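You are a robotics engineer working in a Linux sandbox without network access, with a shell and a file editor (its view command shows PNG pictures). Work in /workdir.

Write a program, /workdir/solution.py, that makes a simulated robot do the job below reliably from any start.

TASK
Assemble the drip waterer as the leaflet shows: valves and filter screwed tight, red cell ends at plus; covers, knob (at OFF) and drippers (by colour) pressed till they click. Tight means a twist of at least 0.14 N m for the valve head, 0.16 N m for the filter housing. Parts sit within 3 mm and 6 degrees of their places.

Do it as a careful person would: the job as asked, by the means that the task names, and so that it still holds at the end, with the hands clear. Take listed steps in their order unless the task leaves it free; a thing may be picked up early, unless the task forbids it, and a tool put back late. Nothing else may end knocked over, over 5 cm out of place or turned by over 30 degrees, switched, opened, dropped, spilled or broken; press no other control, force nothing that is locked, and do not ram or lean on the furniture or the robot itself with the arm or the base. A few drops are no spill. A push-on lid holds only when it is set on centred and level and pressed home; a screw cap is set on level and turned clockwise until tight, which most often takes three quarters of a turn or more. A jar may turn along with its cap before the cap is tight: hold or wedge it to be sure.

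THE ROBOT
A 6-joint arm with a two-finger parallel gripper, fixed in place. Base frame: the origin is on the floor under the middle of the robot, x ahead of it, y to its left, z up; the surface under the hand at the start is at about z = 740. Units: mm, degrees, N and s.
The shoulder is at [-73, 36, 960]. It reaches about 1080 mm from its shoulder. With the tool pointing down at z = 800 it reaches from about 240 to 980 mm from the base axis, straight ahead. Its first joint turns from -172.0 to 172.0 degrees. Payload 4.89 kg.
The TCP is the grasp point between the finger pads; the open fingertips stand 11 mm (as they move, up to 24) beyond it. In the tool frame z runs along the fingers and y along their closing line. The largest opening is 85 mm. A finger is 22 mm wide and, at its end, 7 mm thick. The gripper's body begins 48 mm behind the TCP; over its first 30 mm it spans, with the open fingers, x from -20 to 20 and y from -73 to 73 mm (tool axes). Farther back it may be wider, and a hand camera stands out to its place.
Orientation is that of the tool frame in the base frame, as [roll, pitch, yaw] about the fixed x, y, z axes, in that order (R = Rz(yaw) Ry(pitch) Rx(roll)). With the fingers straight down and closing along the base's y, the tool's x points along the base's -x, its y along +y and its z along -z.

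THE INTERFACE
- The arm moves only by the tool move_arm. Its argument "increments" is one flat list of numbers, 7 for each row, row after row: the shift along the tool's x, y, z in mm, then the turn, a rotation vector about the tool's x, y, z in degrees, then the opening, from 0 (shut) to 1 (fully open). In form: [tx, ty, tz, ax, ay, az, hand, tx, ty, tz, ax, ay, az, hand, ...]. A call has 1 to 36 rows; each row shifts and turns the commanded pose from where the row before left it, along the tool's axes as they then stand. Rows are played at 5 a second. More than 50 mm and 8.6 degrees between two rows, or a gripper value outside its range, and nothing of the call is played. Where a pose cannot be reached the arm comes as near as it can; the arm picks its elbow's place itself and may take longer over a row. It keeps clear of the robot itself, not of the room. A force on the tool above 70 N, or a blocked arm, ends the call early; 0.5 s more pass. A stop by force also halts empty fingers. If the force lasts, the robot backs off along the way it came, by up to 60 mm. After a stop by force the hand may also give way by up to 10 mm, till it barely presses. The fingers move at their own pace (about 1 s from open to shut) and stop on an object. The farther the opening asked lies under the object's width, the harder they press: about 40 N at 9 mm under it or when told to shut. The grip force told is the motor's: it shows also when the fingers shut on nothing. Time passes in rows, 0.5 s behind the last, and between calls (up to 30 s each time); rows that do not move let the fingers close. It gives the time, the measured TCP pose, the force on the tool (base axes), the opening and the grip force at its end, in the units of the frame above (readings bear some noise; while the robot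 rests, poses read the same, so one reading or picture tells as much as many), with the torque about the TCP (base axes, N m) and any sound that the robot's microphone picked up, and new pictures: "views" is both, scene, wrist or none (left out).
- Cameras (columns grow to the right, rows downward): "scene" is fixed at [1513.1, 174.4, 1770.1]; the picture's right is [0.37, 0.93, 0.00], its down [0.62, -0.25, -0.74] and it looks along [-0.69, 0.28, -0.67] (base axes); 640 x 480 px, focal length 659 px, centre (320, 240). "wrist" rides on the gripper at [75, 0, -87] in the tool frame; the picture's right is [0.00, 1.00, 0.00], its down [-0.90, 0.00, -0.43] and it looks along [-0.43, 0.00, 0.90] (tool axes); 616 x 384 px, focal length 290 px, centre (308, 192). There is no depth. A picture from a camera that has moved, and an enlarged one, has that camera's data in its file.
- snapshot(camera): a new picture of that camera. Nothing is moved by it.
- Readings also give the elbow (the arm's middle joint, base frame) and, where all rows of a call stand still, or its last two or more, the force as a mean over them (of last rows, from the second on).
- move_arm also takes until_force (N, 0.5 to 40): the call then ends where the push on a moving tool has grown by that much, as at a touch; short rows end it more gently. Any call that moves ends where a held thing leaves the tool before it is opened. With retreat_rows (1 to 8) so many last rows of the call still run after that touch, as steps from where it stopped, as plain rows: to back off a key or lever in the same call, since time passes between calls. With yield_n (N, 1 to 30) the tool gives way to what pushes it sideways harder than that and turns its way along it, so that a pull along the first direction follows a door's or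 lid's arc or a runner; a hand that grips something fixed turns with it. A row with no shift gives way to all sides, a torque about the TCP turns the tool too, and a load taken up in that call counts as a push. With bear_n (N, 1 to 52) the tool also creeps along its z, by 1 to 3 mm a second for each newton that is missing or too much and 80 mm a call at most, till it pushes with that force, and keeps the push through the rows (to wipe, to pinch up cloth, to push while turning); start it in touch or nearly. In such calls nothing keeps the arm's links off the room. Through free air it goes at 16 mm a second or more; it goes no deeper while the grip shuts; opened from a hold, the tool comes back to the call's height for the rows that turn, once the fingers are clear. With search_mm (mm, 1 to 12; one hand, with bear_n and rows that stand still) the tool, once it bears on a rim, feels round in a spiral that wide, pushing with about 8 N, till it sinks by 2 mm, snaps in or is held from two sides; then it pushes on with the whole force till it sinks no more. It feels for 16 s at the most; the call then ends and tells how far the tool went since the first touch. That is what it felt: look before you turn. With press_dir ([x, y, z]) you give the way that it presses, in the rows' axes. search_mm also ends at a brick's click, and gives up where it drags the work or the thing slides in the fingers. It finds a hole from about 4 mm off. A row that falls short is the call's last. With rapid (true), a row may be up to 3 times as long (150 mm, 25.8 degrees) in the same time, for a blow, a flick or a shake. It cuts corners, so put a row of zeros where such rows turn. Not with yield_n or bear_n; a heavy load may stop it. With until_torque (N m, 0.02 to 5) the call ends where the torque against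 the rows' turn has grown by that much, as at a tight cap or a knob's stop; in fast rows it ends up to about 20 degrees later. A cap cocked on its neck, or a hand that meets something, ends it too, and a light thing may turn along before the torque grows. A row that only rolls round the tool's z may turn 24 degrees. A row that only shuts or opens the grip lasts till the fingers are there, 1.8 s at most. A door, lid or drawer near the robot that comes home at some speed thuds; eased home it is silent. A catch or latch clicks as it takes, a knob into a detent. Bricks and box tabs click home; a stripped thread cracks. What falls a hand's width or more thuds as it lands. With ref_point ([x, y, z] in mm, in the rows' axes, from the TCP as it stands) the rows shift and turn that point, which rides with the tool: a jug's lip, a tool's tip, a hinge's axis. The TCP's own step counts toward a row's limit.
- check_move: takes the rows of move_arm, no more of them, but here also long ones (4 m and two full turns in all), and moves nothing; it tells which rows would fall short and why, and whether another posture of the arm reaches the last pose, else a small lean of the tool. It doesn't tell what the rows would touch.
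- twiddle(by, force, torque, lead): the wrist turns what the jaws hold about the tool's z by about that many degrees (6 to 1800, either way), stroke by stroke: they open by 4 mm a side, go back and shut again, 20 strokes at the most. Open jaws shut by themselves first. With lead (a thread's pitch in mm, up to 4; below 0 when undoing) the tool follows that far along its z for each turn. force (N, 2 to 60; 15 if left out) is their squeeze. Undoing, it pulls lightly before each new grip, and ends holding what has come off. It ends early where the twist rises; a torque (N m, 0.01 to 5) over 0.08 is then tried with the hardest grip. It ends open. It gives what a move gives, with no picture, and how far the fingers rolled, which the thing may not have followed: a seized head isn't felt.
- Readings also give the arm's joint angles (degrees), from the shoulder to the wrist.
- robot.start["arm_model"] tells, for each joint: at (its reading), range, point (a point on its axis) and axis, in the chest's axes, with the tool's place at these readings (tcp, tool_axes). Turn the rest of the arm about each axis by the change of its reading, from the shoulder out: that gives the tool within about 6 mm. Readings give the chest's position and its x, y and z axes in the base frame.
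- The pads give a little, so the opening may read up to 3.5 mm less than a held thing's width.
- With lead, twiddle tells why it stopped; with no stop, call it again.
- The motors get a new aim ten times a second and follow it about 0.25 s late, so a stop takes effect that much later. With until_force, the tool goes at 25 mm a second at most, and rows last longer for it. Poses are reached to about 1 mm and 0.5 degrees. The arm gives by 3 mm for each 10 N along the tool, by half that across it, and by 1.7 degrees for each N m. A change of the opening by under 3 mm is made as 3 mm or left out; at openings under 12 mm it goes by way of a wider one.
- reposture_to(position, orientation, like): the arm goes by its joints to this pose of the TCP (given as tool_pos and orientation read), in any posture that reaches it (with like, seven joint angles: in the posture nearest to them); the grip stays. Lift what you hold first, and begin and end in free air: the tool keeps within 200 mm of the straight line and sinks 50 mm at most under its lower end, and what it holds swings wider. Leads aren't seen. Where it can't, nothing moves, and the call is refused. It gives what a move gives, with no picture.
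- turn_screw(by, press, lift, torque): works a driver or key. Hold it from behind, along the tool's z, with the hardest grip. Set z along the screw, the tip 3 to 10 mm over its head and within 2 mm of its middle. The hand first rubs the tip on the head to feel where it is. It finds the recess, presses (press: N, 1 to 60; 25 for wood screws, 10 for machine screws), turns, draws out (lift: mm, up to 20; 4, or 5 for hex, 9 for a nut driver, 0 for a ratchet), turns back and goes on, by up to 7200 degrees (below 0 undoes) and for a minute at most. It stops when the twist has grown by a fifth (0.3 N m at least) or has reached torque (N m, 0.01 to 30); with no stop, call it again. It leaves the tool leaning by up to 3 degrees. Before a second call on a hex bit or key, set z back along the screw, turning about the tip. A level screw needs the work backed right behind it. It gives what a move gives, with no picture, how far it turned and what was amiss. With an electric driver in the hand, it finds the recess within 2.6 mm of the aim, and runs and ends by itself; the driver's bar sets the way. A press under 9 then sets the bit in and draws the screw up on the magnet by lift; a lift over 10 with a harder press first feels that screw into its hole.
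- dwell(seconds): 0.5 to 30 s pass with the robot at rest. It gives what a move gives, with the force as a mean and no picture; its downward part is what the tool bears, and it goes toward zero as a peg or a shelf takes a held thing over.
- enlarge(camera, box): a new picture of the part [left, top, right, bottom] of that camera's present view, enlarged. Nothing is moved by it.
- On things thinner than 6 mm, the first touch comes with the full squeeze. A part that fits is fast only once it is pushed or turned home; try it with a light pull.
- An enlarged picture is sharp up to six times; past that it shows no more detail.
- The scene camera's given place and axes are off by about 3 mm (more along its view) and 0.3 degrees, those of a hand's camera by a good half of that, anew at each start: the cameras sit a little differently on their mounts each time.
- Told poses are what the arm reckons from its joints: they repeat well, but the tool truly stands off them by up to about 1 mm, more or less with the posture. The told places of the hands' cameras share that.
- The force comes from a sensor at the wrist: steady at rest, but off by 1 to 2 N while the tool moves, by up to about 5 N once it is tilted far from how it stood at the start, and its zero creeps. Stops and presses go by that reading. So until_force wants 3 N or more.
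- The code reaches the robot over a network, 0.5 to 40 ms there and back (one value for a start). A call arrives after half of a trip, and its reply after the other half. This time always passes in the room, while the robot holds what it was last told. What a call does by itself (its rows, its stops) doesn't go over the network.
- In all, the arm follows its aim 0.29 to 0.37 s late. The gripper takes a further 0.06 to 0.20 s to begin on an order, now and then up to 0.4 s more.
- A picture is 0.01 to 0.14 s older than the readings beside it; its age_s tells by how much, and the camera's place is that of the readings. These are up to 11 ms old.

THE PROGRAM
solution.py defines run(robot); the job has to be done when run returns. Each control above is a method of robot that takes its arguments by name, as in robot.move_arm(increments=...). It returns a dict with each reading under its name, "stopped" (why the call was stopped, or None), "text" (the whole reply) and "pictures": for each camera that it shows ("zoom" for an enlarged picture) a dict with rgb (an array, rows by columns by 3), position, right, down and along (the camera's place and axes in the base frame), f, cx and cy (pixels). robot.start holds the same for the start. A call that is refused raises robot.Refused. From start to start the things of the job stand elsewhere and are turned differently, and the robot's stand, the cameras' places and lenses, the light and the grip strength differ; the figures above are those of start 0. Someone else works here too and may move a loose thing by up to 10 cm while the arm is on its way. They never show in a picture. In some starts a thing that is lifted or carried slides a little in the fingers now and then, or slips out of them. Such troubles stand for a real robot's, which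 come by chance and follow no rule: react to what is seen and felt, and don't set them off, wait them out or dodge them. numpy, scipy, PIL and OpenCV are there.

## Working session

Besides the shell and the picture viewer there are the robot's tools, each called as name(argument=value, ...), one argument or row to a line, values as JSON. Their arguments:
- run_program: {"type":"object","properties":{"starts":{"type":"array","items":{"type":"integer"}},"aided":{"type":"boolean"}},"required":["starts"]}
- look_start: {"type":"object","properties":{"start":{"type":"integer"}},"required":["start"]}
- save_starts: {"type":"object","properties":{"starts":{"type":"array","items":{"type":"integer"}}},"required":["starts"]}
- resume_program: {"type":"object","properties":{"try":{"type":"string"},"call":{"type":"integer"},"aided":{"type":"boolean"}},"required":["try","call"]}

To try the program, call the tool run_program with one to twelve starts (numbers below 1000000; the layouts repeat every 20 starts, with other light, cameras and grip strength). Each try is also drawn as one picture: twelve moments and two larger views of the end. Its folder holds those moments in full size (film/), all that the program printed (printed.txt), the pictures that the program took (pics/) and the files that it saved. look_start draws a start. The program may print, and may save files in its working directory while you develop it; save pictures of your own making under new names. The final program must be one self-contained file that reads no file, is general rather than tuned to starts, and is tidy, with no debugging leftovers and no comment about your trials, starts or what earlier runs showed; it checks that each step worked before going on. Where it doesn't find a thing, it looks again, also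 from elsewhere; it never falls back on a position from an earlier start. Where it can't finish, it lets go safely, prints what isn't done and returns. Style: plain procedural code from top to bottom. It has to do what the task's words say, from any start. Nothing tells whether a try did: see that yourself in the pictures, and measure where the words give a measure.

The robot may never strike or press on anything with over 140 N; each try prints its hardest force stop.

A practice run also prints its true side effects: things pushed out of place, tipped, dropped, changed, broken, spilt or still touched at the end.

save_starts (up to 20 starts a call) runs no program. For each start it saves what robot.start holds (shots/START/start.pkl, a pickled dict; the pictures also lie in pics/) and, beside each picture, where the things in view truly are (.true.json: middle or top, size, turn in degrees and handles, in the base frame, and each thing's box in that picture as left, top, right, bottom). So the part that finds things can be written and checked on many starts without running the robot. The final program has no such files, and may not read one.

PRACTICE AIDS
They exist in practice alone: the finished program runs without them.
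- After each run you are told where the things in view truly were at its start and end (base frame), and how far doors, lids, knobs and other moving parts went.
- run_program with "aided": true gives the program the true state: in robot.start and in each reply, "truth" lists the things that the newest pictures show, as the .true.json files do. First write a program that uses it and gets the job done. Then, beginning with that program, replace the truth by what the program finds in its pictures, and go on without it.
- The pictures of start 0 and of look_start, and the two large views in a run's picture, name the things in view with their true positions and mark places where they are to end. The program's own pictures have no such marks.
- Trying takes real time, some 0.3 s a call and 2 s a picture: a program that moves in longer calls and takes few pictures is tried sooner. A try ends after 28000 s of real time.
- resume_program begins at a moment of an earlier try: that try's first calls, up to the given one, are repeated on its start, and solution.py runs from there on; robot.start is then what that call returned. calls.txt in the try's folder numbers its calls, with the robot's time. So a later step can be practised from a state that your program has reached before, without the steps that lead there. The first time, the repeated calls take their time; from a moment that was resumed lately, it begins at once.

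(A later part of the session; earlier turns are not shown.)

```bash
cd /workdir && cat src/a_model.py
```

```text
"""Assembles the drip waterer in the order of its leaflet.

Everything is found by fitting simple shapes to the pictures. Poses are 4 x 4
matrices in the robot's frame. The waterer's own frame lies on its plate: u runs
from the filter toward the cells, v from the drippers toward the pump, z up.
Units: mm, degrees, N.
"""
from itertools import product
from types import SimpleNamespace as Record

import cv2
import numpy as np
from scipy.spatial.transform import Rotation

TABLE_HEIGHT = 740      # roughly, in the robot's frame
LEAFLET_ROOM = 320      # a TCP this high over the table clears the leaflet
TABLE, TRAY = -30.2, -26.2  # the table and the trays' floors, from the waterer's plate
REACH = 880             # farther from the first joint, an upright hand pulls the elbow down onto the leaflet
WRIST_ROOM = 66         # the middle of the wrist and the forearm has to stay this far from the leaflet
HEADROOM = 60           # whatever travels this high over the plate clears all parts
SPARE = (95, -5, 0)     # a bare place on the plate, where a part can be set down and taken anew
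LEANS = (-50, 25)       # how far the hand may lean away from its camera, and toward it

# ---------------------------------------------------------------- geometry


def pose(place=(0, 0, 0), yaw=0.0, pitch=0.0, roll=0.0):
    result = np.eye(4)
    result[:3, :3] = Rotation.from_euler("xyz", [roll, pitch, yaw], degrees=True).as_matrix()
    result[:3, 3] = place
    return result


def shifted(frame, shift):
    return pose(shift) @ frame


def carry(frame, points):
    return np.asarray(points, float) @ frame[:3, :3].T + frame[:3, 3]


def inverse(frame):
    return np.linalg.inv(frame)


def unit(vector):
    return vector / (np.linalg.norm(vector) + 1e-9)


def wrap(angle):
    return (angle + 180) % 360 - 180


def heading(vector):
    return np.degrees(np.arctan2(vector[1], vector[0]))


def circle(x, y, z, radius, count):
    angles = (np.arange(count) + 0.5) * 2 * np.pi / count
    return np.c_[x + radius * np.cos(angles), y + radius * np.sin(angles), np.full(count, z)]


def ramp(value, start, end):
    return np.clip((value - start) / (end - start), 0, 1)


# ------------------------------------------------------------------ shapes


def shape(drums=(), blocks=(), rings=(), lines=(), patches=()):
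    """A model of a thing.

    drums (x, y, z0, z1, radius) and blocks (low corner, high corner) are its solids,
    rings (x, y, z, radius) and lines (polygons) its edges, patches (colour, points) its paint.
    """
    points, tangents = [np.zeros((0, 3))], [np.zeros((0, 3))]
    for x, y, z, radius in rings:
        ring = circle(0, 0, 0, 1, int(np.clip(4 * radius, 12, 64)))
        points.append(ring * radius + (x, y, z))
        tangents.append(np.cross((0, 0, 1), ring))
    for line in lines:
        for start, end in zip(np.array(line[:-1], float), np.array(line[1:], float)):
            length = np.linalg.norm(end - start)
            count = int(np.clip(length / 1.5, 1, 36))
            points.append(np.linspace(start, end, count + 2)[1:-1])
            tangents.append(np.tile((end - start) / length, (count, 1)))
    return Record(drums=list(drums), blocks=[np.array(b, float) for b in blocks],
                  points=np.vstack(points), tangents=np.vstack(tangents),
                  patches=[(colour, np.array(spots, float)) for colour, spots in patches])


def turned(steps, rings, lines=(), patches=()):
    """A round part made of steps (z0, z1, radius, colour), with edges (z, radius)."""
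    paint = []
    for z0, z1, radius, colour in steps:
        if colour:
            sides = [circle(0, 0, z0 + (z1 - z0) * k, radius, 10) for k in (0.3, 0.7)]
            ends = [circle(0, 0, z, 0.7 * radius, 10) for z in (z0, z1)]
            paint.append((colour, np.vstack(sides + ends)))
    return shape(drums=[(0, 0, z0, z1, radius) for z0, z1, radius, _ in steps],
                 rings=[(0, 0, z, radius) for z, radius in rings],
                 lines=lines, patches=paint + list(patches))


def rectangle(x, y, z, half_x, half_y):
    return [(x + a * half_x, y + b * half_y, z) for a, b in ((-1, -1), (1, -1), (1, 1), (-1, 1), (-1, -1))]


COLOURS = ("red", "yellow", "green", "blue")
OUTLETS = (-117, -65, -13, 39)
PINS = ((-24, 72), (-38.7, 46.5), (-9.3, 46.5))

BASE = shape(
    drums=[(u, -14, 0, 11.7, 6) for u in OUTLETS] + [(-112, 55, 0, 9, 16), (-24, 55, 0, 5.7, 27.45)],
    blocks=[((57.5, 31, 0), (114.5, 79, 14))],
    rings=[(u, -66, 0, 15.4) for u in OUTLETS] + [(-112, 55, 0, 16), (-112, 55, 9, 11.5), (-24, 55, 5.7, 24.55)],
    lines=[[(u + side, -49, 0), (u + side, -25, 0)] for u in OUTLETS for side in (-1.2, 1.2)]
    + [rectangle(u, v, 0, 6.5, 1.6) for u, v in ((46, 69), (126, 41))]
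    + [[(u + a * du, v + b * dv, 0) for du, dv in ((6.5, 0), (6.5, 1.6), (1.6, 1.6), (1.6, 6.5), (0, 6.5))]
       for u, v in ((46, 41), (126, 69)) for a in (-1, 1) for b in (-1, 1)],
    patches=[(colour, circle(u, -66, 0, 12.5, 10)) for u, colour in zip(OUTLETS, COLOURS)])

RELIEF = shape(
    drums=BASE.drums + [(u, -66, 0, 10, 5.5) for u in OUTLETS] + [(u, v, 0, 17, 3) for u, v in PINS]
    + [(104, -44, 0, 10, 4)],
    blocks=[((-147, -88, TABLE), (143, 92, 0)), ((57.5, 31, 0), (114.5, 79, 4)),
            ((57.5, 31, 0), (70, 79, 14)), ((102, 31, 0), (114.5, 79, 14))])

SCREEN = turned([(0, 9.5, 10.5, "orange"), (9.5, 29.6, 10.9, None), (29.6, 39.5, 10.5, "orange")],
                [(0, 10.5), (9.5, 10.9), (29.6, 10.9), (38.8, 10.55), (39.8, 9.5)])
HOUSING = turned([(0, 14, 20.1, None), (14, 45.4, 18.9, "clear")], [(0, 20.1), (13.9, 20.1), (45.4, 18.8)])
VALVE = turned([(0, 17, 9.5, "brass"), (17, 28.6, 12.6, "black")], [(0, 9.5), (17, 12.7), (28.6, 12.5)])
ROLLER = turned([(0, 14, 7, None)], [(0, 7), (0, 2.9), (14, 7), (14, 2.9)],
                patches=[("white", np.vstack([circle(0, 0, z, 5, 10) for z in (0, 14)])),
                         ("grey", circle(0, 0, 7, 7, 14))])
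PUMP_COVER = turned([(0, 22, 30.5, "clear"), (25, 37.3, 9.9, "blue")],
                    [(0, 30.7), (22, 30.4), (25.1, 9.9), (37, 9.9)])
CELL = turned([(-25, 7.9, 7, "navy"), (7.9, 24, 7, "red")], [(-25, 7), (7.9, 7), (24, 7)])
CELL_COVER = shape(
    blocks=[((-31.25, -27.25, 0), (31.25, 27.25, 23))],
    lines=[rectangle(0, 0, z, 31.25, 27.25) for z in (0, 23)] + [rectangle(0, 0, 0, 28.9, 24.9)]
    + [[(x, y, 0), (x, y, 23)] for x in (-31.25, 31.25) for y in (-27.25, 27.25)],
    patches=[("green", np.vstack([circle(0, 0, 23, 12, 12), circle(0, 0, 23, 24, 12)])),
             ("green", shape(lines=[rectangle(0, 0, 0, 29.5, 25.5)]).points[::6])])
DRIPPERS = {colour: turned([(0, 14, 10, colour), (14, 22, 2.5, None)], [(0, 10), (13.8, 9.9), (21.8, 2.5)])
            for colour in COLOURS}
KNOB = turned([(0, 10.7, 14.3, None), (10.7, 14.4, 14.9, "black")], [(0, 14.3), (10.7, 14.9), (14.2, 14.8)],
              lines=[[(14, 0, 14.5), (-4, 4, 14.5), (-4, -4, 14.5), (14, 0, 14.5)]],
              patches=[("white", [(x, 0, 14.5) for x in (-2, 0, 2, 4, 6, 8)])])

LEAFLET = shape(lines=[[(x, 151 * k, 261 * k) for x, k in ((0, 0), (210, 0), (210, 1), (0, 1), (-210, 1), (-210, 0), (0, 0))]],
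                patches=[("grey", [(x, 151 * k, 261 * k) for x in range(-200, 201, 40) for k in (0.03, 0.5, 0.97)])])


def fingertip(opening):
    """How far the fingertips stand beyond the TCP."""
    return np.interp(opening, [0, 14, 20, 30, 45, 60, 85], [24.4, 24.9, 24.6, 23.8, 22, 19.5, 11.5])


def gripper(opening):
    """The fingers and their links as blocks in the tool's frame."""
    tip, gap = fingertip(opening), opening / 2
    blocks = [((-22, -75, -80), (22, 75, -40))]
    for near, far, back, front in ((-0.3, 8.5, -40, 0.8), (0, 18, -60, -5), (0, 32, -60, -28), (0, 60, -70, -42)):
        blocks.append(((-12, gap + near, tip + back), (12, gap + far, tip + front)))
        blocks.append(((-12, -gap - far, tip + back), (12, -gap - near, tip + front)))
    return shape(blocks=blocks)


def underside(opening):
    """Points of the fingers, their links, the hand and its camera that could meet something, in the tool's frame."""
    tip, gap = fingertip(opening), opening / 2
    profile = ((0, 0), (4, 0), (7.5, 0), (14, -12), (20, -28), (28, -33), (36, -38), (45, -44), (55, -50))
    fingers = [(x, side * (gap + out), tip + back) for x in range(-12, 13, 4) for side in (-1, 1)
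               for out, back in profile]
    camera = [(x, y, -66) for x in (60, 80, 100) for y in (-40, -20, 0, 20, 40)]
    return np.vstack([fingers, camera, circle(0, 0, -85, 42, 12), circle(0, 0, -190, 60, 12)])
```

```bash
cd /workdir && cat src/b_vision.py src/c_motion.py
```

```text
# ------------------------------------------------------------------ vision


def make_view(picture, tool=None, opening=None):
    """A picture with its camera, its colour slopes and the fingers that stand in it."""
    frame = pose(picture["position"])
    frame[:3, :3] = np.column_stack([picture[axis] for axis in ("right", "down", "along")])
    rgb = np.asarray(picture["rgb"], np.float32)[..., :3]
    enlarged = picture["f"] > rgb.shape[1]
    smooth = cv2.GaussianBlur(rgb, (0, 0), 1.3 if enlarged else 0.7)
    return Record(told=frame, frame=frame, focal=picture["f"], centre=np.array([picture["cx"], picture["cy"]]),
                  rgb=smooth, slopes=[cv2.Sobel(smooth, -1, k, 1 - k, scale=0.125) for k in (1, 0)],
                  size=np.array(rgb.shape[1::-1]), tool=tool, enlarged=enlarged, maps=None, gains=np.ones(3, np.float32),
                  blockers=[] if tool is None else [(gripper(opening), tool)])


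def project(view, points):
    local = (np.asarray(points, float) - view.frame[:3, 3]) @ view.frame[:3, :3]
    return view.centre + view.focal * local[..., :2] / np.maximum(local[..., 2:], 1)


def on_level(view, pixels, height):
    rays = np.c_[(np.atleast_2d(pixels) - view.centre) / view.focal, np.ones(len(np.atleast_2d(pixels)))]
    rays = rays @ view.frame[:3, :3].T
    return view.frame[:3, 3] + rays * (height - view.frame[2, 3]) / rays[:, 2:]


def pixels_per_mm(view, points):
    return view.focal / np.maximum((points - view.frame[:3, 3]) @ view.frame[:3, 2], 1)


def sample(image, pixels, method=cv2.INTER_LINEAR):
    return cv2.remap(image, (pixels - 0.5).astype(np.float32), None, method)


def hidden(view, points, bodies):
    """Which points lie behind one of the bodies (model, pose), seen from the camera."""
    result = np.zeros(len(points), bool)
    for model, frame in bodies:
        back = inverse(frame)
        start = carry(back, points)
        ray = carry(back, view.frame[:3, 3]) - start + 1e-9
        for low, high in model.blocks:
            a, b = (low + 0.2 - start) / ray, (high - 0.2 - start) / ray
            result |= np.maximum(np.minimum(a, b).max(1), 0) < np.maximum(a, b).min(1)
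        for x, y, z0, z1, radius in model.drums:
            offset = start[:, :2] - (x, y)
            square = (ray[:, :2] ** 2).sum(1)
            middle = -(offset * ray[:, :2]).sum(1) / square
            half = np.sqrt(np.maximum(middle ** 2 - ((offset ** 2).sum(1) - (radius - 0.35) ** 2) / square, 0))
            a, b = (z0 + 0.05 - start[:, 2]) / ray[:, 2], (z1 - 0.35 - start[:, 2]) / ray[:, 2]
            enter = np.maximum(np.maximum(middle - half, np.minimum(a, b)), 0)
            result |= enter < np.minimum(middle + half, np.maximum(a, b))
    return result


def in_sight(view, points, bodies):
    pixels = project(view, points)
    return ((pixels > 4) & (pixels < view.size - 4)).all(-1) & ~hidden(view, points, bodies + view.blockers)


def outline(view, model, frame):
    """A model's edges and the contours of its drums: points in its own frame, normals in the picture."""
    eye = carry(inverse(frame), view.frame[:3, 3])
    points, tangents = [model.points], [model.tangents]
    for x, y, z0, z1, radius in model.drums:
        distance = np.hypot(eye[0] - x, eye[1] - y)
        if distance < radius + 0.15 * abs(eye[2]):
            continue
        count = int(max((z1 - z0) / 2.5, 2))
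        for side in (-1, 1):
            angle = np.arctan2(eye[1] - y, eye[0] - x) + side * np.arccos(radius / distance)
            foot = np.array([x + radius * np.cos(angle), y + radius * np.sin(angle), 0])
            points.append(foot + np.outer(np.linspace(z0, z1, count + 2)[1:-1], (0, 0, 1)))
            tangents.append(np.tile((0, 0, 1), (count, 1)))
    points, tangents = np.vstack(points), np.vstack(tangents)
    along = project(view, carry(frame, points + 0.1 * tangents)) - project(view, carry(frame, points))
    along /= np.linalg.norm(along, axis=1, keepdims=True) + 1e-9
    return points, np.c_[-along[:, 1], along[:, 0]]


def find_edges(view, model, frame, reach):
    """For each visible point of the outline, the picture's edge within reach (mm) of it."""
    points, normals = outline(view, model, frame)
    seen = in_sight(view, carry(frame, points), [(model, frame)])
    points, normals = points[seen], normals[seen]
    places = carry(frame, points)
    pixels, scale = project(view, places), pixels_per_mm(view, places)
    found = glare = np.zeros(len(points), bool)
    if len(points):
        steps = np.linspace(-1, 1, 41)
        spans = np.maximum(reach * scale, 1.5)[:, None] * normals
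        probes = pixels[:, None] + steps[:, None] * spans[:, None]
        dx, dy = (sample(slope, probes, cv2.INTER_CUBIC) for slope in view.slopes)
        nx, ny = normals[:, 0, None, None], normals[:, 1, None, None]
        across = np.linalg.norm(dx * nx + dy * ny, axis=2)
        clean = across - np.linalg.norm(dy * nx - dx * ny, axis=2)
        colours = sample(view.rgb, probes)
        least = (0.8 + colours.mean(2) / 90) * (1 if view.enlarged else 2)
        peak = (across >= np.roll(across, 1, 1)) & (across > np.roll(across, -1, 1)) & (clean > least)
        peak[:, [0, -1]] = False
        merit = np.where(peak, np.sqrt(np.minimum(across / least, 8)) * np.exp(-1.5 * steps ** 2), 0)
        found = merit.max(1) > 0
        glare = ~found & (np.median(colours.mean(2), axis=1) > 235)
        pixels = probes[np.arange(len(points)), merit.argmax(1)]
    return Record(points=points[found], normals=normals[found], pixels=pixels[found],
                  scale=scale[found], visible=(~glare).sum())


def fit(arrange, start, spread, reaches):
    """Adjusts numbers till the models that arrange(numbers) lists as (view, model, pose) lie on the edges.

    spread tells how far each number may be expected to stray. Returns the numbers and,
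    for each entry of the list, the share of its visible outline that has an edge.
    """
    start, spread = np.array(start, float), np.array(spread, float)
    numbers = start.copy()

    def misses(values):
        return [((project(view, carry(frame, edge.points)) - edge.pixels) * edge.normals).sum(1) / edge.scale
                for (view, _, frame), edge in zip(arrange(values), edges)]

    for reach in reaches:
        edges = [find_edges(view, model, frame, reach) for view, model, frame in arrange(numbers)]
        miss = np.concatenate(misses(numbers))
        slopes = np.column_stack([(np.concatenate(misses(numbers + step)) - miss) / 0.01
                                  for step in 0.01 * np.eye(len(numbers))])
        change = np.zeros(len(numbers))
        for width in (1, 0.6, 0.4, 0.3, 0.3):
            weight = 4 / (1 + ((miss + slopes @ change) / (width * reach)) ** 2) ** 2
            normal = slopes.T @ (slopes * weight[:, None]) + np.diag(spread ** -2)
            change = -np.linalg.solve(normal, slopes.T @ (weight * miss) + (numbers - start) / spread ** 2)
        numbers = numbers + change
    support = [(abs(miss) < np.maximum(0.5, 0.7 / edge.scale)).sum() / max(edge.visible, 30)
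               for miss, edge in zip(misses(numbers), edges)]
    arrange(numbers)
    return numbers, support


def colour_maps(rgb):
    """For each named colour, how well every pixel agrees with it (0 to 1)."""
    hue, saturation, value = cv2.split(cv2.cvtColor(rgb / 255, cv2.COLOR_RGB2HSV))
    level, glare = value / max(np.percentile(value, 70), 0.1), (value > 0.97).mean()

    def tint(middle, width, pale, strong):
        return ramp(abs(wrap(hue - middle)), width + 8, width) * ramp(saturation, pale, strong)

    maps = dict(red=tint(1, 10, 0.25, 0.4), orange=tint(21, 6, 0.33, 0.48), yellow=tint(51, 7, 0.35, 0.5),
                green=tint(133, 20, 0.18, 0.3), blue=tint(222, 14, 0.22, 0.38), brass=tint(42, 12, 0.3, 0.45),
                black=ramp(level / (1 + 0.7 * glare), 0.65, 0.5) * ramp(saturation, 0.33, 0.22),
                white=ramp(saturation, 0.25, 0.15) * ramp(level, 0.75, 1.0),
                grey=ramp(saturation, 0.3, 0.2) * ramp(level, 0.3, 0.5),
                navy=np.maximum(tint(222, 25, 0.08, 0.2), ramp(level, 0.3, 0.2)),
                clear=ramp((rgb[..., 2] + 1) / (rgb[..., 1] + 1), 0.95, 0.99) * ramp(saturation, 0.4, 0.28))
    # Where the picture is overexposed, orange and yellow fade toward a pale yellow.
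    for name, middle, width in (("orange", 42, 22), ("yellow", 58, 6)):
        maps[name] = np.maximum(maps[name], ramp(rgb[..., 0], 240, 250) * tint(middle, width, 0.03, 0.09))
    return {name: image.astype(np.float32) for name, image in maps.items()}


def coarse_maps(view, scale):
    """The colour maps, and a map of edge directions blurred by about a millimetre."""
    if view.maps is None:
        view.maps = colour_maps(view.rgb * view.gains)
        light = (view.rgb.mean(2, keepdims=True) + 40) / 160
        dx, dy = (slope / light for slope in view.slopes)
        xx, yy, xy = (cv2.GaussianBlur((a * b).sum(2), (0, 0), 0.7 * scale) for a, b in ((dx, dx), (dy, dy), (dx, dy)))
        view.maps["edges"] = np.dstack([xx - yy, 2 * xy]) / (xx + yy + 120 / scale ** 1.5)[..., None]
    return view.maps


def paint_match(view, model, frame, shifts=np.zeros((1, 3))):
    """How well the picture bears the model's colours, for the pose moved by each of the shifts."""
    maps = coarse_maps(view, pixels_per_mm(view, frame[:3, 3]))
    sums = {}
    for colour, spots in model.patches:
        spots = carry(frame, spots)
        spots = spots[~hidden(view, spots, [(model, frame)] + view.blockers)]
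        if len(spots) > 2:
            sums.setdefault(colour, []).append(sample(maps[colour], project(view, spots + shifts[:, None])))
    if not sums:
        return np.zeros(len(shifts))
    shares = np.array([np.hstack(values).mean(1) for values in sums.values()])
    weights = np.array([np.hstack(values).shape[1] for values in sums.values()]) + 10.0
    return weights @ shares / weights.sum()


def slide(view, model, frame, shifts):
    """The one of the shifts that suits the picture's colours and edges best: its score and the shifted pose."""
    maps = coarse_maps(view, pixels_per_mm(view, frame[:3, 3]))
    paint = paint_match(view, model, frame, shifts)
    likely = np.flatnonzero(paint > 0.3)
    if not len(likely):
        return 0, frame
    points, normals = outline(view, model, frame)
    points = carry(frame, points)
    seen = ~hidden(view, points, [(model, frame)] + view.blockers)
    if seen.sum() < 12:
        return 0, frame
    points, normals = points[seen], normals[seen]
    doubled = np.c_[normals[:, 0] ** 2 - normals[:, 1] ** 2, 2 * normals[:, 0] * normals[:, 1]]
    edges = (sample(maps["edges"], project(view, points + shifts[likely, None])) * doubled).sum(2).mean(1)
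    score = edges * paint[likely]
    return score.max(), shifted(frame, shifts[likely[score.argmax()]])


def search(view, model, frames, spots, half):
    """Slides the model in each of its poses over squares round the spots; lists (score, pose), best first."""
    steps = np.arange(-half, half + 0.1, 1.5)
    shifts = np.array([(x, y, 0) for x in steps for y in steps])
    hits = [slide(view, model, shifted(frame, spot), shifts) for spot in spots for frame in frames]
    return sorted((hit for hit in hits if hit[0] > 0), key=lambda hit: -hit[0])


def find_discs(view, height):
    """The waterer's pose from its row of four coloured discs, or None."""
    scale = pixels_per_mm(view, on_level(view, view.centre, height))[0]
    surround = cv2.medianBlur(view.rgb.astype(np.uint8), 2 * int(np.clip(45 * scale, 10, 80)) + 1)
    maps, spots = colour_maps(150 * view.rgb / (surround + np.float32(1))), []
    for colour in COLOURS:
        mask = (maps[colour] > 0.3).astype(np.uint8)
        _, _, stats, middles = cv2.connectedComponentsWithStats(mask)
        places = on_level(view, middles[1:] + 0.5, height) if len(middles) > 1 else np.zeros((0, 3))
        areas = stats[1:, cv2.CC_STAT_AREA] / pixels_per_mm(view, places) ** 2
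        spots.append(places[(areas > 100) & (areas < 1400)])
    best, result = 12.0, None
    for red in spots[0]:
        for blue in spots[3]:
            if not len(spots[1]) or not len(spots[2]):
                continue
            error = abs(np.linalg.norm(blue - red) - (OUTLETS[3] - OUTLETS[0])) / 2
            error += sum(np.linalg.norm(spots[k] - red - (blue - red) * k / 3, axis=1).min() for k in (1, 2)) / 2
            if error < best:
                best = error
                result = pose((red + blue) / 2, heading(blue - red)) @ pose((-np.mean(OUTLETS), 66, 0))
    return result


# ------------------------------------------------------------------ motion


class Setback(Exception):
    """A step did not go as planned."""


def note(bot, reply):
    roll, pitch, yaw = reply["orientation"]
    bot.tool = pose(reply["tool_pos"], yaw, pitch, roll)
    bot.width, bot.reply = reply["width"], reply
    bot.clicked |= any(sound in reply.get("heard", "") for sound in ("snap", "click"))
    return reply


def outward(bot, place):
    """The level direction from the arm's first joint to a place, and by how much that lies beyond REACH."""
    way = np.r_[place[:2] - bot.shoulder[:2], 0]
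    return way / np.linalg.norm(way), max(np.linalg.norm(way) - REACH, 0)


def forearm(bot, tool):
    """Points along the middle of the arm's wrist joints and its forearm, for a pose of the tool."""
    hand = carry(tool, (0, 0, -242))
    offset = np.degrees(np.arcsin(min(133 / np.linalg.norm((hand - bot.shoulder)[:2]), 1)))
    side = carry(pose(yaw=-90 - offset), outward(bot, hand)[0])
    inner = hand - 100 * unit(np.cross(side, tool[:3, 2]))
    outer = inner + 127 * side
    span = np.linalg.norm(bot.shoulder - outer)
    bend = np.arccos(min((392 ** 2 + span ** 2 - 425 ** 2) / (2 * 392 * span), 1))
    elbow = outer + 392 * Rotation.from_rotvec(-bend * side).apply(unit(bot.shoulder - outer))
    return np.vstack([np.linspace(hand, inner, 3), np.linspace(inner, outer, 4), np.linspace(outer, elbow, 14)])


def hand_pose(bot, place, yaw, lean=0):
    """The tool pointing down, given in the waterer's frame and drawn back to within REACH."""
    frame = bot.base @ pose(place, yaw, lean, 180)
    way, excess = outward(bot, frame[:3, 3])
    return shifted(frame, -excess * way)


def wrist_turn(frame):
    """The tool's yaw, counted so that going from one value to another keeps the wrist off its stops."""
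    middle = heading(frame[:3, 3]) + 170
    return middle + wrap(heading(frame[:3, 1]) + 90 - middle)


def between(start, end, share):
    turn = wrist_turn(end) - wrist_turn(start)
    lean = Rotation.from_matrix((pose(yaw=-turn) @ end)[:3, :3] @ start[:3, :3].T).as_rotvec()
    frame = pose(start[:3, 3] + share * (end[:3, 3] - start[:3, 3]), share * turn)
    frame[:3, :3] = frame[:3, :3] @ Rotation.from_rotvec(share * lean).as_matrix() @ start[:3, :3]
    return frame


def rows_through(frames, opening):
    rows = []
    for start, end in zip(frames, frames[1:]):
        step = inverse(start) @ end
        rows += [*step[:3, 3], *Rotation.from_matrix(step[:3, :3]).as_rotvec(degrees=True), opening / 85]
    return [float(number) for number in rows]


def rotation_vector(start, end):
    """The turn from one pose to another, about the robot's axes."""
    return Rotation.from_matrix(end[:3, :3] @ start[:3, :3].T).as_rotvec(degrees=True)


def swung(frame, turn, pivot):
    """The pose turned by a rotation vector about a point."""
    swing = pose(pivot)
    swing[:3, :3] = Rotation.from_rotvec(turn, degrees=True).as_matrix()
    return swing @ shifted(frame, -pivot)


def move(bot, *goals, stride=35.0, rest=0, **options):
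    """Goes through the goals in straight lines; returns why it stopped early, or None."""
    frames = [bot.aim]
    for goal in goals:
        start = frames[-1]
        angle = 10 * np.linalg.norm(rotation_vector(start, between(start, goal, 0.1)))
        count = int(np.ceil(max(np.linalg.norm(goal[:3, 3] - start[:3, 3]) / stride, angle / 7.5, 1)))
        frames += [between(start, goal, (k + 1) / count) for k in range(count)]
    frames += [frames[-1]] * rest
    for first in range(0, len(frames) - 1, 36):
        chunk = frames[first:first + 37]
        stopped = note(bot, bot.robot.move_arm(increments=rows_through(chunk, bot.opening), **options))["stopped"]
        if stopped and "row's line" in stopped:
            bot.aim = at_height(chunk[0], bot.tool[2, 3])
        elif stopped or "bear_n" in options:
            bot.aim = bot.tool
        if stopped or "bear_n" in options:
            return stopped
    # The arm settles up to half a millimetre and a third of a degree off its aim; the rest is drift.
    bot.aim = aim = frames[-1]
    if not options and np.linalg.norm(bot.reply["contact_force"]) < 4:
        shift, turn = bot.tool[:3, 3] - aim[:3, 3], rotation_vector(aim, bot.tool)
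        bot.aim = swung(shifted(aim, shift - shift.clip(-0.6, 0.6)), turn - turn.clip(-0.35, 0.35), aim[:3, 3])
    return None


def check_load(bot):
    if bot.load and bot.width < bot.load.width - 4:
        bot.load = None
        raise Setback("it left the fingers")


def go(bot, *goals, **options):
    """A move through free air, which has to arrive with the load still in the hand."""
    stopped = move(bot, *goals, **options)
    check_load(bot)
    if stopped:
        raise Setback(stopped)


def set_hand(bot, opening):
    bot.opening = min(opening, 85)
    note(bot, bot.robot.move_arm(increments=[0] * 6 + [bot.opening / 85]))


def at_height(frame, height):
    return shifted(frame, (0, 0, height - frame[2, 3]))


def hang(bot, frame):
    """How far the hand and its load reach below the TCP at that pose."""
    points = underside(0)
    if bot.load:
        points = np.vstack([points, carry(bot.load.held, bot.load.part.model.points)])
    return frame[2, 3] - carry(frame, points)[:, 2].min()


def travel(bot, goal, **options):
    """Up, across and down, with the fingers and their load above all parts and round the leaflet."""
    height = bot.base[2, 3] + HEADROOM + max(hang(bot, bot.aim), hang(bot, goal))
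    goals = [goal]
    if np.linalg.norm(goal[:2, 3] - bot.aim[:2, 3]) > 3 or abs(wrist_turn(goal) - wrist_turn(bot.aim)) > 5:
        if bot.aim[2, 3] < height - 1:
            goals.insert(0, at_height(bot.aim, height))
        if bot.leaflet is not None:
            way = [at_height(between(bot.aim, goal, k / 12), height) for k in range(1, 12)]
            if min(leaflet_gap(bot, carry(frame, underside(bot.opening))) for frame in way) < 15:
                goals[-1:-1] = [shifted(at_height(end, height), -80 * bot.leaflet[:3, 1]) for end in (bot.aim, goal)]
        if goal[2, 3] < height - 1:
            goals.insert(-1, at_height(goal, height))
    go(bot, *goals, **options)


def line_up(bot, goal, point):
    """Goes to the goal and steps sideways till that point of the tool is as near its place as the arm can set it."""
    go(bot, goal, stride=10)
    for _ in range(4):
        miss = (carry(goal, point) - carry(bot.tool, point)) * (1, 1, 0)
        if abs(miss).max() < 0.55:
            break
        go(bot, shifted(bot.aim, np.where(abs(miss) < 0.45, 0, miss)))


def lower(bot, distance, force, stride=1.5):
    """Goes straight down till the push has grown by that force; tells whether it did."""
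    return bool(move(bot, shifted(bot.aim, (0, 0, -distance)), stride=stride, until_force=force))


def rise(bot, distance, **options):
    """Goes straight up, counting from where the tool is, not from where a push has left its aim."""
    go(bot, at_height(bot.aim, bot.tool[2, 3] + distance), **options)


def look(bot, point=None, radius=None):
    """A picture from the hand: the whole view, or enlarged to that radius round a point."""
    if point is None:
        picture = bot.robot.snapshot(camera="wrist")["pictures"]["wrist"]
    else:
        lens = Record(frame=bot.tool @ bot.mount @ bot.lens_error, focal=bot.lens.focal, centre=bot.lens.centre)
        zoom = np.clip(bot.lens.size[1] / (2 * radius * pixels_per_mm(lens, point)), 1.2, 5)
        half = bot.lens.size / (2 * zoom)
        middle = np.clip(project(lens, point), half, bot.lens.size - half)
        box = [int(number) for number in np.r_[middle - half, middle + half]]
        picture = bot.robot.enlarge(camera="wrist", box=box)["pictures"]["zoom"]
    view = make_view(picture)
    view.frame, view.gains = view.told @ bot.lens_error, bot.gains
    view.tool = view.told @ inverse(bot.mount)
    view.blockers = [(gripper(bot.width), view.tool)]
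    return view



def look_at_scene(bot):
    return make_view(bot.robot.snapshot(camera="scene")["pictures"]["scene"])
```

```bash
cd /workdir && cat src/d_base.py src/f_job.py
```

```text
# ------------------------------------------------------------- the waterer


def nudged(frame, numbers):
    """The pose shifted by (x, y, z) and turned about its origin by the further numbers, yaw first."""
    return pose(frame[:3, 3] + numbers[:3], *numbers[3:]) @ shifted(frame, -frame[:3, 3])


def local(bot, points):
    return carry(inverse(bot.base), points)


def fitted_bodies(bot):
    return [(model, bot.base @ seat) for model, seat in bot.fitted]


def spot_base(bot):
    """A first guess of the waterer's pose: from the start's pictures, else from a sweep above the table."""
    height = TABLE_HEIGHT - TABLE
    for picture in bot.robot.start["pictures"].values():
        guess = find_discs(make_view(picture), height)
        if guess is not None:
            return guess
    bearing = heading(bot.tool[:3, 3])
    for reach in (600, 450):
        for side in (-25, 0, -50, 25, -75, 50):
            go(bot, pose(yaw=bearing + side) @ pose((reach, 0, bot.aim[2, 3]), 180, roll=180), until_force=15)
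            guess = find_discs(look(bot), height)
            if guess is not None:
                return guess
    raise Setback("the waterer is nowhere in sight")


def match_base(bot, view, half):
    """Slides and turns the waterer's model over the view; returns its pose, or None."""
    view.blockers = view.blockers[:1]
    frames = [pose(yaw=heading(bot.base[:3, 0]) + turn) for turn in np.arange(-half / 3, half / 3 + 0.1, 1)]
    hits = search(view, BASE, frames, [bot.base[:3, 3]], half)
    if not hits:
        return None
    base = hits[0][1]
    view.blockers = view.blockers + [(model, base @ seat) for model, seat in bot.fitted]
    numbers, support = fit(lambda x: [(view, BASE, nudged(base, x))], np.zeros(4),
                           [3, 3, 0.3 if bot.calibrated else 5, 2], [4, 2.5, 1.5, 1, 0.7])
    trace("match_base", hits[0][0], numbers, support)  #DEV
    return nudged(base, numbers) if support[0] > 0.55 else None


def find_base(bot):
    """Looks at the waterer from above and takes its pose from that picture."""
    for u, v, height, yaw in ((0, -10, 160, 90), (0, 20, 250, 90), (60, -20, 220, 0), (-60, -20, 220, 180)):
        travel(bot, hand_pose(bot, (u, v, height), yaw), rest=2)
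        view = look(bot)
        base = match_base(bot, view, 15)
        if base is None:
            guess = find_discs(view, bot.base[2, 3])
            if guess is not None:
                bot.base = guess
                base = match_base(bot, view, 15)
        if base is not None:
            bot.base = base
            return view
    raise Setback("the waterer is not where it was seen")


def calibrate(bot):
    """Finds how the hand's camera sits on its mount, and with it the waterer's exact pose; tells whether it did."""
    bot.lens_error, bot.opening = pose(), 85
    views = [find_base(bot)]
    bare = carry(bot.base, [[(u, v, 0) for u in range(-130, 131, 10) for v in (5, 12)]])
    grey = np.median(sample(views[0].rgb, project(views[0], bare))[0], axis=0)
    bot.gains = (grey.mean() / grey).astype(np.float32)
    for place, yaw in (((-10, 0, 110), 0), ((-30, 0, 95), 90), ((-10, 0, 110), 180), ((40, 0, 95), 90)):
        travel(bot, hand_pose(bot, place, yaw), rest=2)
        views.append(look(bot))
    set_hand(bot, 0)
    travel(bot, hand_pose(bot, (70, 5, fingertip(0) + 14), 90))
    if not lower(bot, 28, 5):
        raise Setback("the waterer's plate was not felt")
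    base = at_height(bot.base, bot.tool[2, 3] - fingertip(0))
    go(bot, shifted(bot.aim, (0, 0, 30)))

    def arrange(numbers):
        bot.base, bot.lens_error = nudged(base, numbers[:4]), pose(numbers[4:7], *numbers[7:])
        for view in views:
            view.frame = view.told @ bot.lens_error
        return [(view, BASE, bot.base) for view in views]

    numbers, support = fit(arrange, np.zeros(10), [5, 5, 0.01, 2, 3, 3, 4, 0.3, 0.3, 0.3], [7, 5, 3, 2, 1.2, 0.8, 0.7])
    trace("calibrate", numbers, np.array(support), bot.base[:3, 3], heading(bot.base[:3, 0]))  #DEV
    bot.calibrated = min(support) > 0.55
    return bot.calibrated


def find_leaflet(bot):
    """The pose of the leaflet behind the waterer, from the scene camera; the arm steps aside if it is in the way."""
    frames = [pose(yaw=heading(bot.base[:3, 0]) + turn) for turn in range(-16, 17)]
    view, fits = make_view(bot.robot.start["pictures"]["scene"]), []
    for u in (0, 330, -330):
        if u:
            travel(bot, hand_pose(bot, (u, -100, 175), 90), rest=2)
            view = look_at_scene(bot)
        for _, frame in search(view, LEAFLET, frames, [carry(bot.base, (0, 150, TABLE + 2))], 39)[:3]:
            numbers, support = fit(lambda x: [(view, LEAFLET, nudged(frame, x))], np.zeros(4),
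                                   [10, 10, 0.01, 2], [14, 8, 5, 3])
            fits.append((support[0], nudged(frame, numbers)))
        support, frame = max(fits, key=lambda entry: entry[0], default=(0, None))
        trace("leaflet", local(bot, frame[:3, 3]), heading(frame[:3, 0]), support)  #DEV
        if support > (0.2 if u < 0 else 0.55):
            return frame
    raise Setback("the leaflet is nowhere in sight")


def leaflet_gap(bot, points):
    """How near the points come to the leaflet."""
    places = carry(inverse(bot.leaflet @ pose(roll=60)), points)
    return np.linalg.norm(places - places.clip((-210, 0, -150), (210, 303, 0)), axis=-1).min()


def track_base(bot):
    """Renews the waterer's pose by a picture from where the hand is; tells whether it was still there."""
    view = look(bot)
    view.blockers += fitted_bodies(bot)
    if bot.load:
        view.blockers.append((bot.load.part.model, view.tool @ bot.load.held))
    numbers, support = fit(lambda x: [(view, BASE, nudged(bot.base, x))], np.zeros(4),
                           [1, 1, 0.05, 0.3], [3, 2, 1.2, 0.8, 0.7])
    trace("base_here", numbers, support)  #DEV
    if support[0] < 0.6:
        return False
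    bot.base = nudged(bot.base, numbers * (1, 1, 0, 1))
    return True

# --------------------------------------------------------- fitting a part


def seat_pose(bot, seat):
    """The tool's pose with the load at home in its seat."""
    part, held = bot.load.part, bot.load.held
    turns = {"round": [90], "box": [0, 180]}.get(part.symmetry, [0])
    poses = [bot.base @ seat @ pose(yaw=turn) @ inverse(held) for turn in turns]
    return min(poses, key=lambda frame: abs(wrist_turn(frame) - wrist_turn(hand_pose(bot, seat[:3, 3], 80))))


def hover(bot, seat):
    """Brings the load over its seat and lines it up by sight; returns the tool's pose for home."""
    part = bot.load.part
    for _ in range(3):
        travel(bot, shifted(seat_pose(bot, seat), (0, 0, part.clearance + 10)), stride=25, rest=2)
        if track_base(bot):
            bot.load.held = look_in_hand(bot)
            return seat_pose(bot, seat)
        find_base(bot)
    raise Setback("the waterer is not where it was seen")


def short_of(bot, home):
    return bot.tool[2, 3] - home[2, 3]


def enter(bot, seat):
    """Lowers the load into its seat; where it meets a rim, feels round for the way in."""
    part = bot.load.part
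    for spiral in (2, 3, 4):
        home = hover(bot, seat)
        home = shifted(home, bot.base[:3, :3] @ DEV.get("offset", (0, 0, 0)))  #DEV
        line_up(bot, shifted(home, (0, 0, part.clearance + 3)), bot.load.held[:3, 3])
        if part.clearance < 30 or not lower(bot, 28, 5, stride=5):
            lower(bot, short_of(bot, home) + 3, 4)
        trace("touch", short_of(bot, home), bot.base[:3, :3].T @ (carry(bot.tool, bot.load.held[:3, 3]) - carry(home, bot.load.held[:3, 3])), bot.clicked)  #DEV
        if short_of(bot, home) > part.catch:
            move(bot, rest=1, bear_n=9, search_mm=spiral)
            trace("felt", short_of(bot, home), bot.base[:3, :3].T @ (carry(bot.tool, bot.load.held[:3, 3]) - carry(home, bot.load.held[:3, 3])), bot.clicked, str(bot.reply["stopped"])[18:50])  #DEV
        check_load(bot)
        if short_of(bot, home) < part.catch:
            return home
    raise Setback("it does not go in")


def set_in(bot, seat):
    """Sets the load into its seat and pushes it in as far as the grip allows."""
    part = bot.load.part
    home = enter(bot, seat)
    bot.load = None
    bot.fitted.append((part.model, seat))
    if part.torque:
        return
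    for force in (12, 22):
        if part.pressed and not bot.clicked:
            lower(bot, 15, force, stride=1)
            trace("press", force, short_of(bot, home), bot.clicked)  #DEV
    rise(bot, 0)
    set_hand(bot, part.width + 8)
    rise(bot, part.sunk + 14, stride=15)


def screw_tight(bot, part, seat):
    """Turns a part that sits on its thread till the twist has risen to the part's torque."""
    if abs(bot.width - part.width) > 4:
        goal = hand_pose(bot, seat[:3, 3] + (0, 0, part.height - part.sunk + fingertip(part.width) + 2), 90)
        bot.opening = part.width + 11
        travel(bot, shifted(goal, (0, 0, part.sunk + 10)))
        if lower(bot, short_of(bot, goal), 5, stride=3):
            raise Setback("the fingers met something")
    for _ in range(3):
        reply = note(bot, bot.robot.twiddle(by=1500, force=20, torque=part.torque, lead=part.lead))
        bot.aim, bot.opening = bot.tool, bot.width
        trace("twiddle", reply["stopped"], reply["fingers rolled"], reply["strokes"])  #DEV
        if "rose to the torque" in reply["text"]:
            rise(bot, part.sunk + 14, stride=15)
            return
    raise Setback("it does not get tight")


def press_home(bot, part, seat):
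    """Presses on the top of a part with the fingertips, harder and harder till it is home."""
    top = carry(seat, part.foot) + (0, 0, part.press_height)
    goal = hand_pose(bot, top + (0, 0, fingertip(0)), 90)
    travel(bot, shifted(goal, (0, 0, 22)))
    set_hand(bot, 11 if part.press_height < part.height else 0)
    line_up(bot, shifted(goal, (0, 0, 18)), (0, 0, 24))
    lower(bot, 24, 5, stride=3)
    for force in (25, 40, 52):
        if not bot.clicked and (part.clicks or force < 40 or short_of(bot, goal) > 1):
            if force > 40:
                move(bot, rest=12, bear_n=force)
            else:
                lower(bot, 24, force, stride=1)
            trace("top press", force, short_of(bot, goal), bot.clicked)  #DEV
    gap = short_of(bot, goal)
    rise(bot, 25)
    if not bot.clicked and gap > 1.8:
        raise Setback("it does not go home")


def is_seated(bot, part, seat):
    """Whether a picture shows the part at home; in doubt it looks from other sides, too."""
    bot.opening = part.width + 14
    for yaw in (None, 60, 120):
        if yaw is None:
            go(bot, bot.aim, rest=4)
        else:
            travel(bot, hand_pose(bot, seat[:3, 3] * (1, 1, 0) + (0, 0, HEADROOM + 30), yaw), rest=2)
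        track_base(bot)
        frame = bot.base @ seat
        view = look(bot, carry(frame, part.middle), part.radius + 12)
        numbers, support = fit(lambda x: [(view, part.model, nudged(frame, x))], np.zeros(4), [0.2, 0.2, 4, 5],
                               [3, 2, 1.2, 0.8, 0.6])
        trace("seated", numbers, support, paint_match(view, part.model, nudged(frame, numbers)))  #DEV
        if support[0] > 0.5 and abs(numbers[2]) < 2.5 and abs(numbers[3]) < 5:
            return True
    return False


def let_go(bot):
    """Puts a load back where it came from and lifts the hand clear."""
    if bot.load:
        try:
            check_load(bot)
            put_down(bot, bot.load.source)
        except (Setback, bot.robot.Refused):
            set_hand(bot, max(bot.width + 11, bot.opening))
    bot.load = None
    move(bot, at_height(bot.aim, max(bot.aim[2, 3], bot.base[2, 3] + HEADROOM + 25)))


def install(bot, part, seat):
    """One step of the leaflet; tells whether it is done."""
    bot.shunned, bot.doubted, bot.before, bot.set_down = [], [], None, None
    count = len(bot.fitted)
    for _ in range(8):
        try:
            if len(bot.fitted) == count:
                pick(bot, part, seat)
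                bot.clicked = False
                set_in(bot, seat)
            if part.torque:
                screw_tight(bot, part, seat)
            elif part.pressed and not bot.clicked:
                press_home(bot, part, seat)
            if is_seated(bot, part, seat):
                return True
            print(f"{part.name}: it does not look seated")
        except (Setback, bot.robot.Refused) as trouble:
            print(f"{part.name}: {trouble}")
            trace("TROUBLE", str(trouble))  #DEV
            let_go(bot)
    return False


def kind(name, model, side, length, radius, waists, depth, clearance, catch, symmetry="round", **more):
    """A kind of part.

    side: its tray, left (-1) or right; radius: of a ball that holds it; waists: where along its axis
    it is gripped and how wide it is there (the last serves when it lies upside down); depth: how far
    the fingertips pass the waist; clearance: the height of its seat's rim; catch: within this height
    of home it is past that rim.
    """
    part = Record(name=name, model=model, side=side, length=length, radius=radius, waists=waists, depth=depth,
                  clearance=clearance, catch=catch, symmetry=symmetry, width=waists[0][1], height=length,
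                  stance=pose(), foot=(0, 0, 0), middle=(0, 0, length / 2), sunk=length - waists[0][0] + depth,
                  torque=0, pressed=False, clicks=True, reversible=False)
    if symmetry == "rod":
        part.stance, part.foot, part.middle = pose(pitch=90), (part.width / 2, 0, 0), (0, 0, 0)
        part.height, part.sunk = part.width, part.width / 2 + depth
    turns = {"round": [0], "pointer": range(0, 360, 20), "box": range(0, 180, 6), "rod": range(0, 360, 10)}
    part.rests = [pose((0, 0, part.foot[0]), turn) @ part.stance for turn in turns[symmetry]]
    part.press_height = part.height
    vars(part).update(more)
    return part


def leaflet_steps():
    """The steps in their order, each a part and its seat in the waterer's frame."""
    screen = kind("filter screen", SCREEN, -1, 40, 22, [(30, 21.5)], 8, 9, 7.5,
                  pressed=True, clicks=False, reversible=True)
    housing = kind("filter housing", HOUSING, -1, 49, 30, [(32, 37.5), (10, 40.5)], 8, 40, 8, torque=0.2, lead=2)
    valve = kind("valve head", VALVE, -1, 28.6, 17, [(24, 26)], 8, 12, 7, torque=0.18, lead=1.5)
    roller = kind("pump roller", ROLLER, 1, 14, 10, [(11, 14)], 6.5, 14.5, 2, reversible=True)
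    pump_cover = kind("pump cover", PUMP_COVER, 1, 37.3, 34, [(33, 20), (11, 61)], 6.5, 17.5, 4, pressed=True)
    cell = kind("cell", CELL, 1, 50, 26, [(0, 14)], 4.5, 10.5, 7, "rod", pressed=True, clicks=False)
    cell_cover = kind("cell cover", CELL_COVER, 1, 23, 40, [(17, 54.5), (9, 54.5)], 8, 19.5, 8, "box", pressed=True)
    knob = kind("knob", KNOB, 1, 14.5, 17, [(11, 29.5), (5, 29)], 7.5, 9.5, 7.5, "pointer", pressed=True)
    steps = [(screen, pose((-112, 55, 0))), (housing, pose((-112, 55, 0)))]
    steps += [(valve, pose((u, -14, 0))) for u in OUTLETS]
    steps += [(roller, pose((u, v, 2.7))) for u, v in PINS] + [(pump_cover, pose((-24, 55, 0)))]
    steps += [(cell, pose((86, 69, 11), 0, 90)), (cell, pose((86, 41, 11), 180, 90)), (cell_cover, pose((86, 55, 0)))]
    for u, colour in zip(OUTLETS, COLOURS):
        dripper = kind(colour + " dripper", DRIPPERS[colour], -1, 22, 14, [(11, 20), (5, 20)], 7.5, 11, 6.5,
                       pressed=True, press_height=14)
        steps.append((dripper, pose((u, -66, 1))))
    return steps + [(knob, pose((104, -44, 0), 90))]


def survey(bot):
    """Finds the waterer and measures its pose."""
    go(bot, at_height(bot.aim, max(bot.tool[2, 3], TABLE_HEIGHT + LEAFLET_ROOM)))
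    bot.base = spot_base(bot)
    go(bot, at_height(hand_pose(bot, (0, 40, 0), 90), TABLE_HEIGHT + LEAFLET_ROOM))
    for _ in range(3):
        if calibrate(bot):
            bot.leaflet = find_leaflet(bot)
            return
    raise Setback("the views of the waterer do not agree")


def run(robot):
    bot = Record(robot=robot, opening=85, load=None, fitted=[], calibrated=False, clicked=False, lens_error=pose(),
                 leaflet=None, gains=np.ones(3, np.float32), lens=make_view(robot.start["pictures"]["wrist"]))
    note(bot, robot.start)
    bot.shoulder = np.add(robot.start["chest position"], robot.start["arm_model"]["point"][0])
    bot.aim, bot.mount = bot.tool, inverse(bot.tool) @ bot.lens.told
    steps = leaflet_steps()
    steps = dev_steps(bot, steps)  #DEV
    try:
        survey(bot)
        while steps:
            dev_mark(bot, steps[0][0].name)  #DEV
            if not install(bot, *steps[0]):
                break
            steps.pop(0)
        go(bot, shifted(bot.aim, (0, 0, 60)))
    except (Setback, robot.Refused) as trouble:
        print(trouble)
    print("Not done: " + ", ".join(part.name for part, _ in steps) if steps else "The waterer is assembled.")
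```

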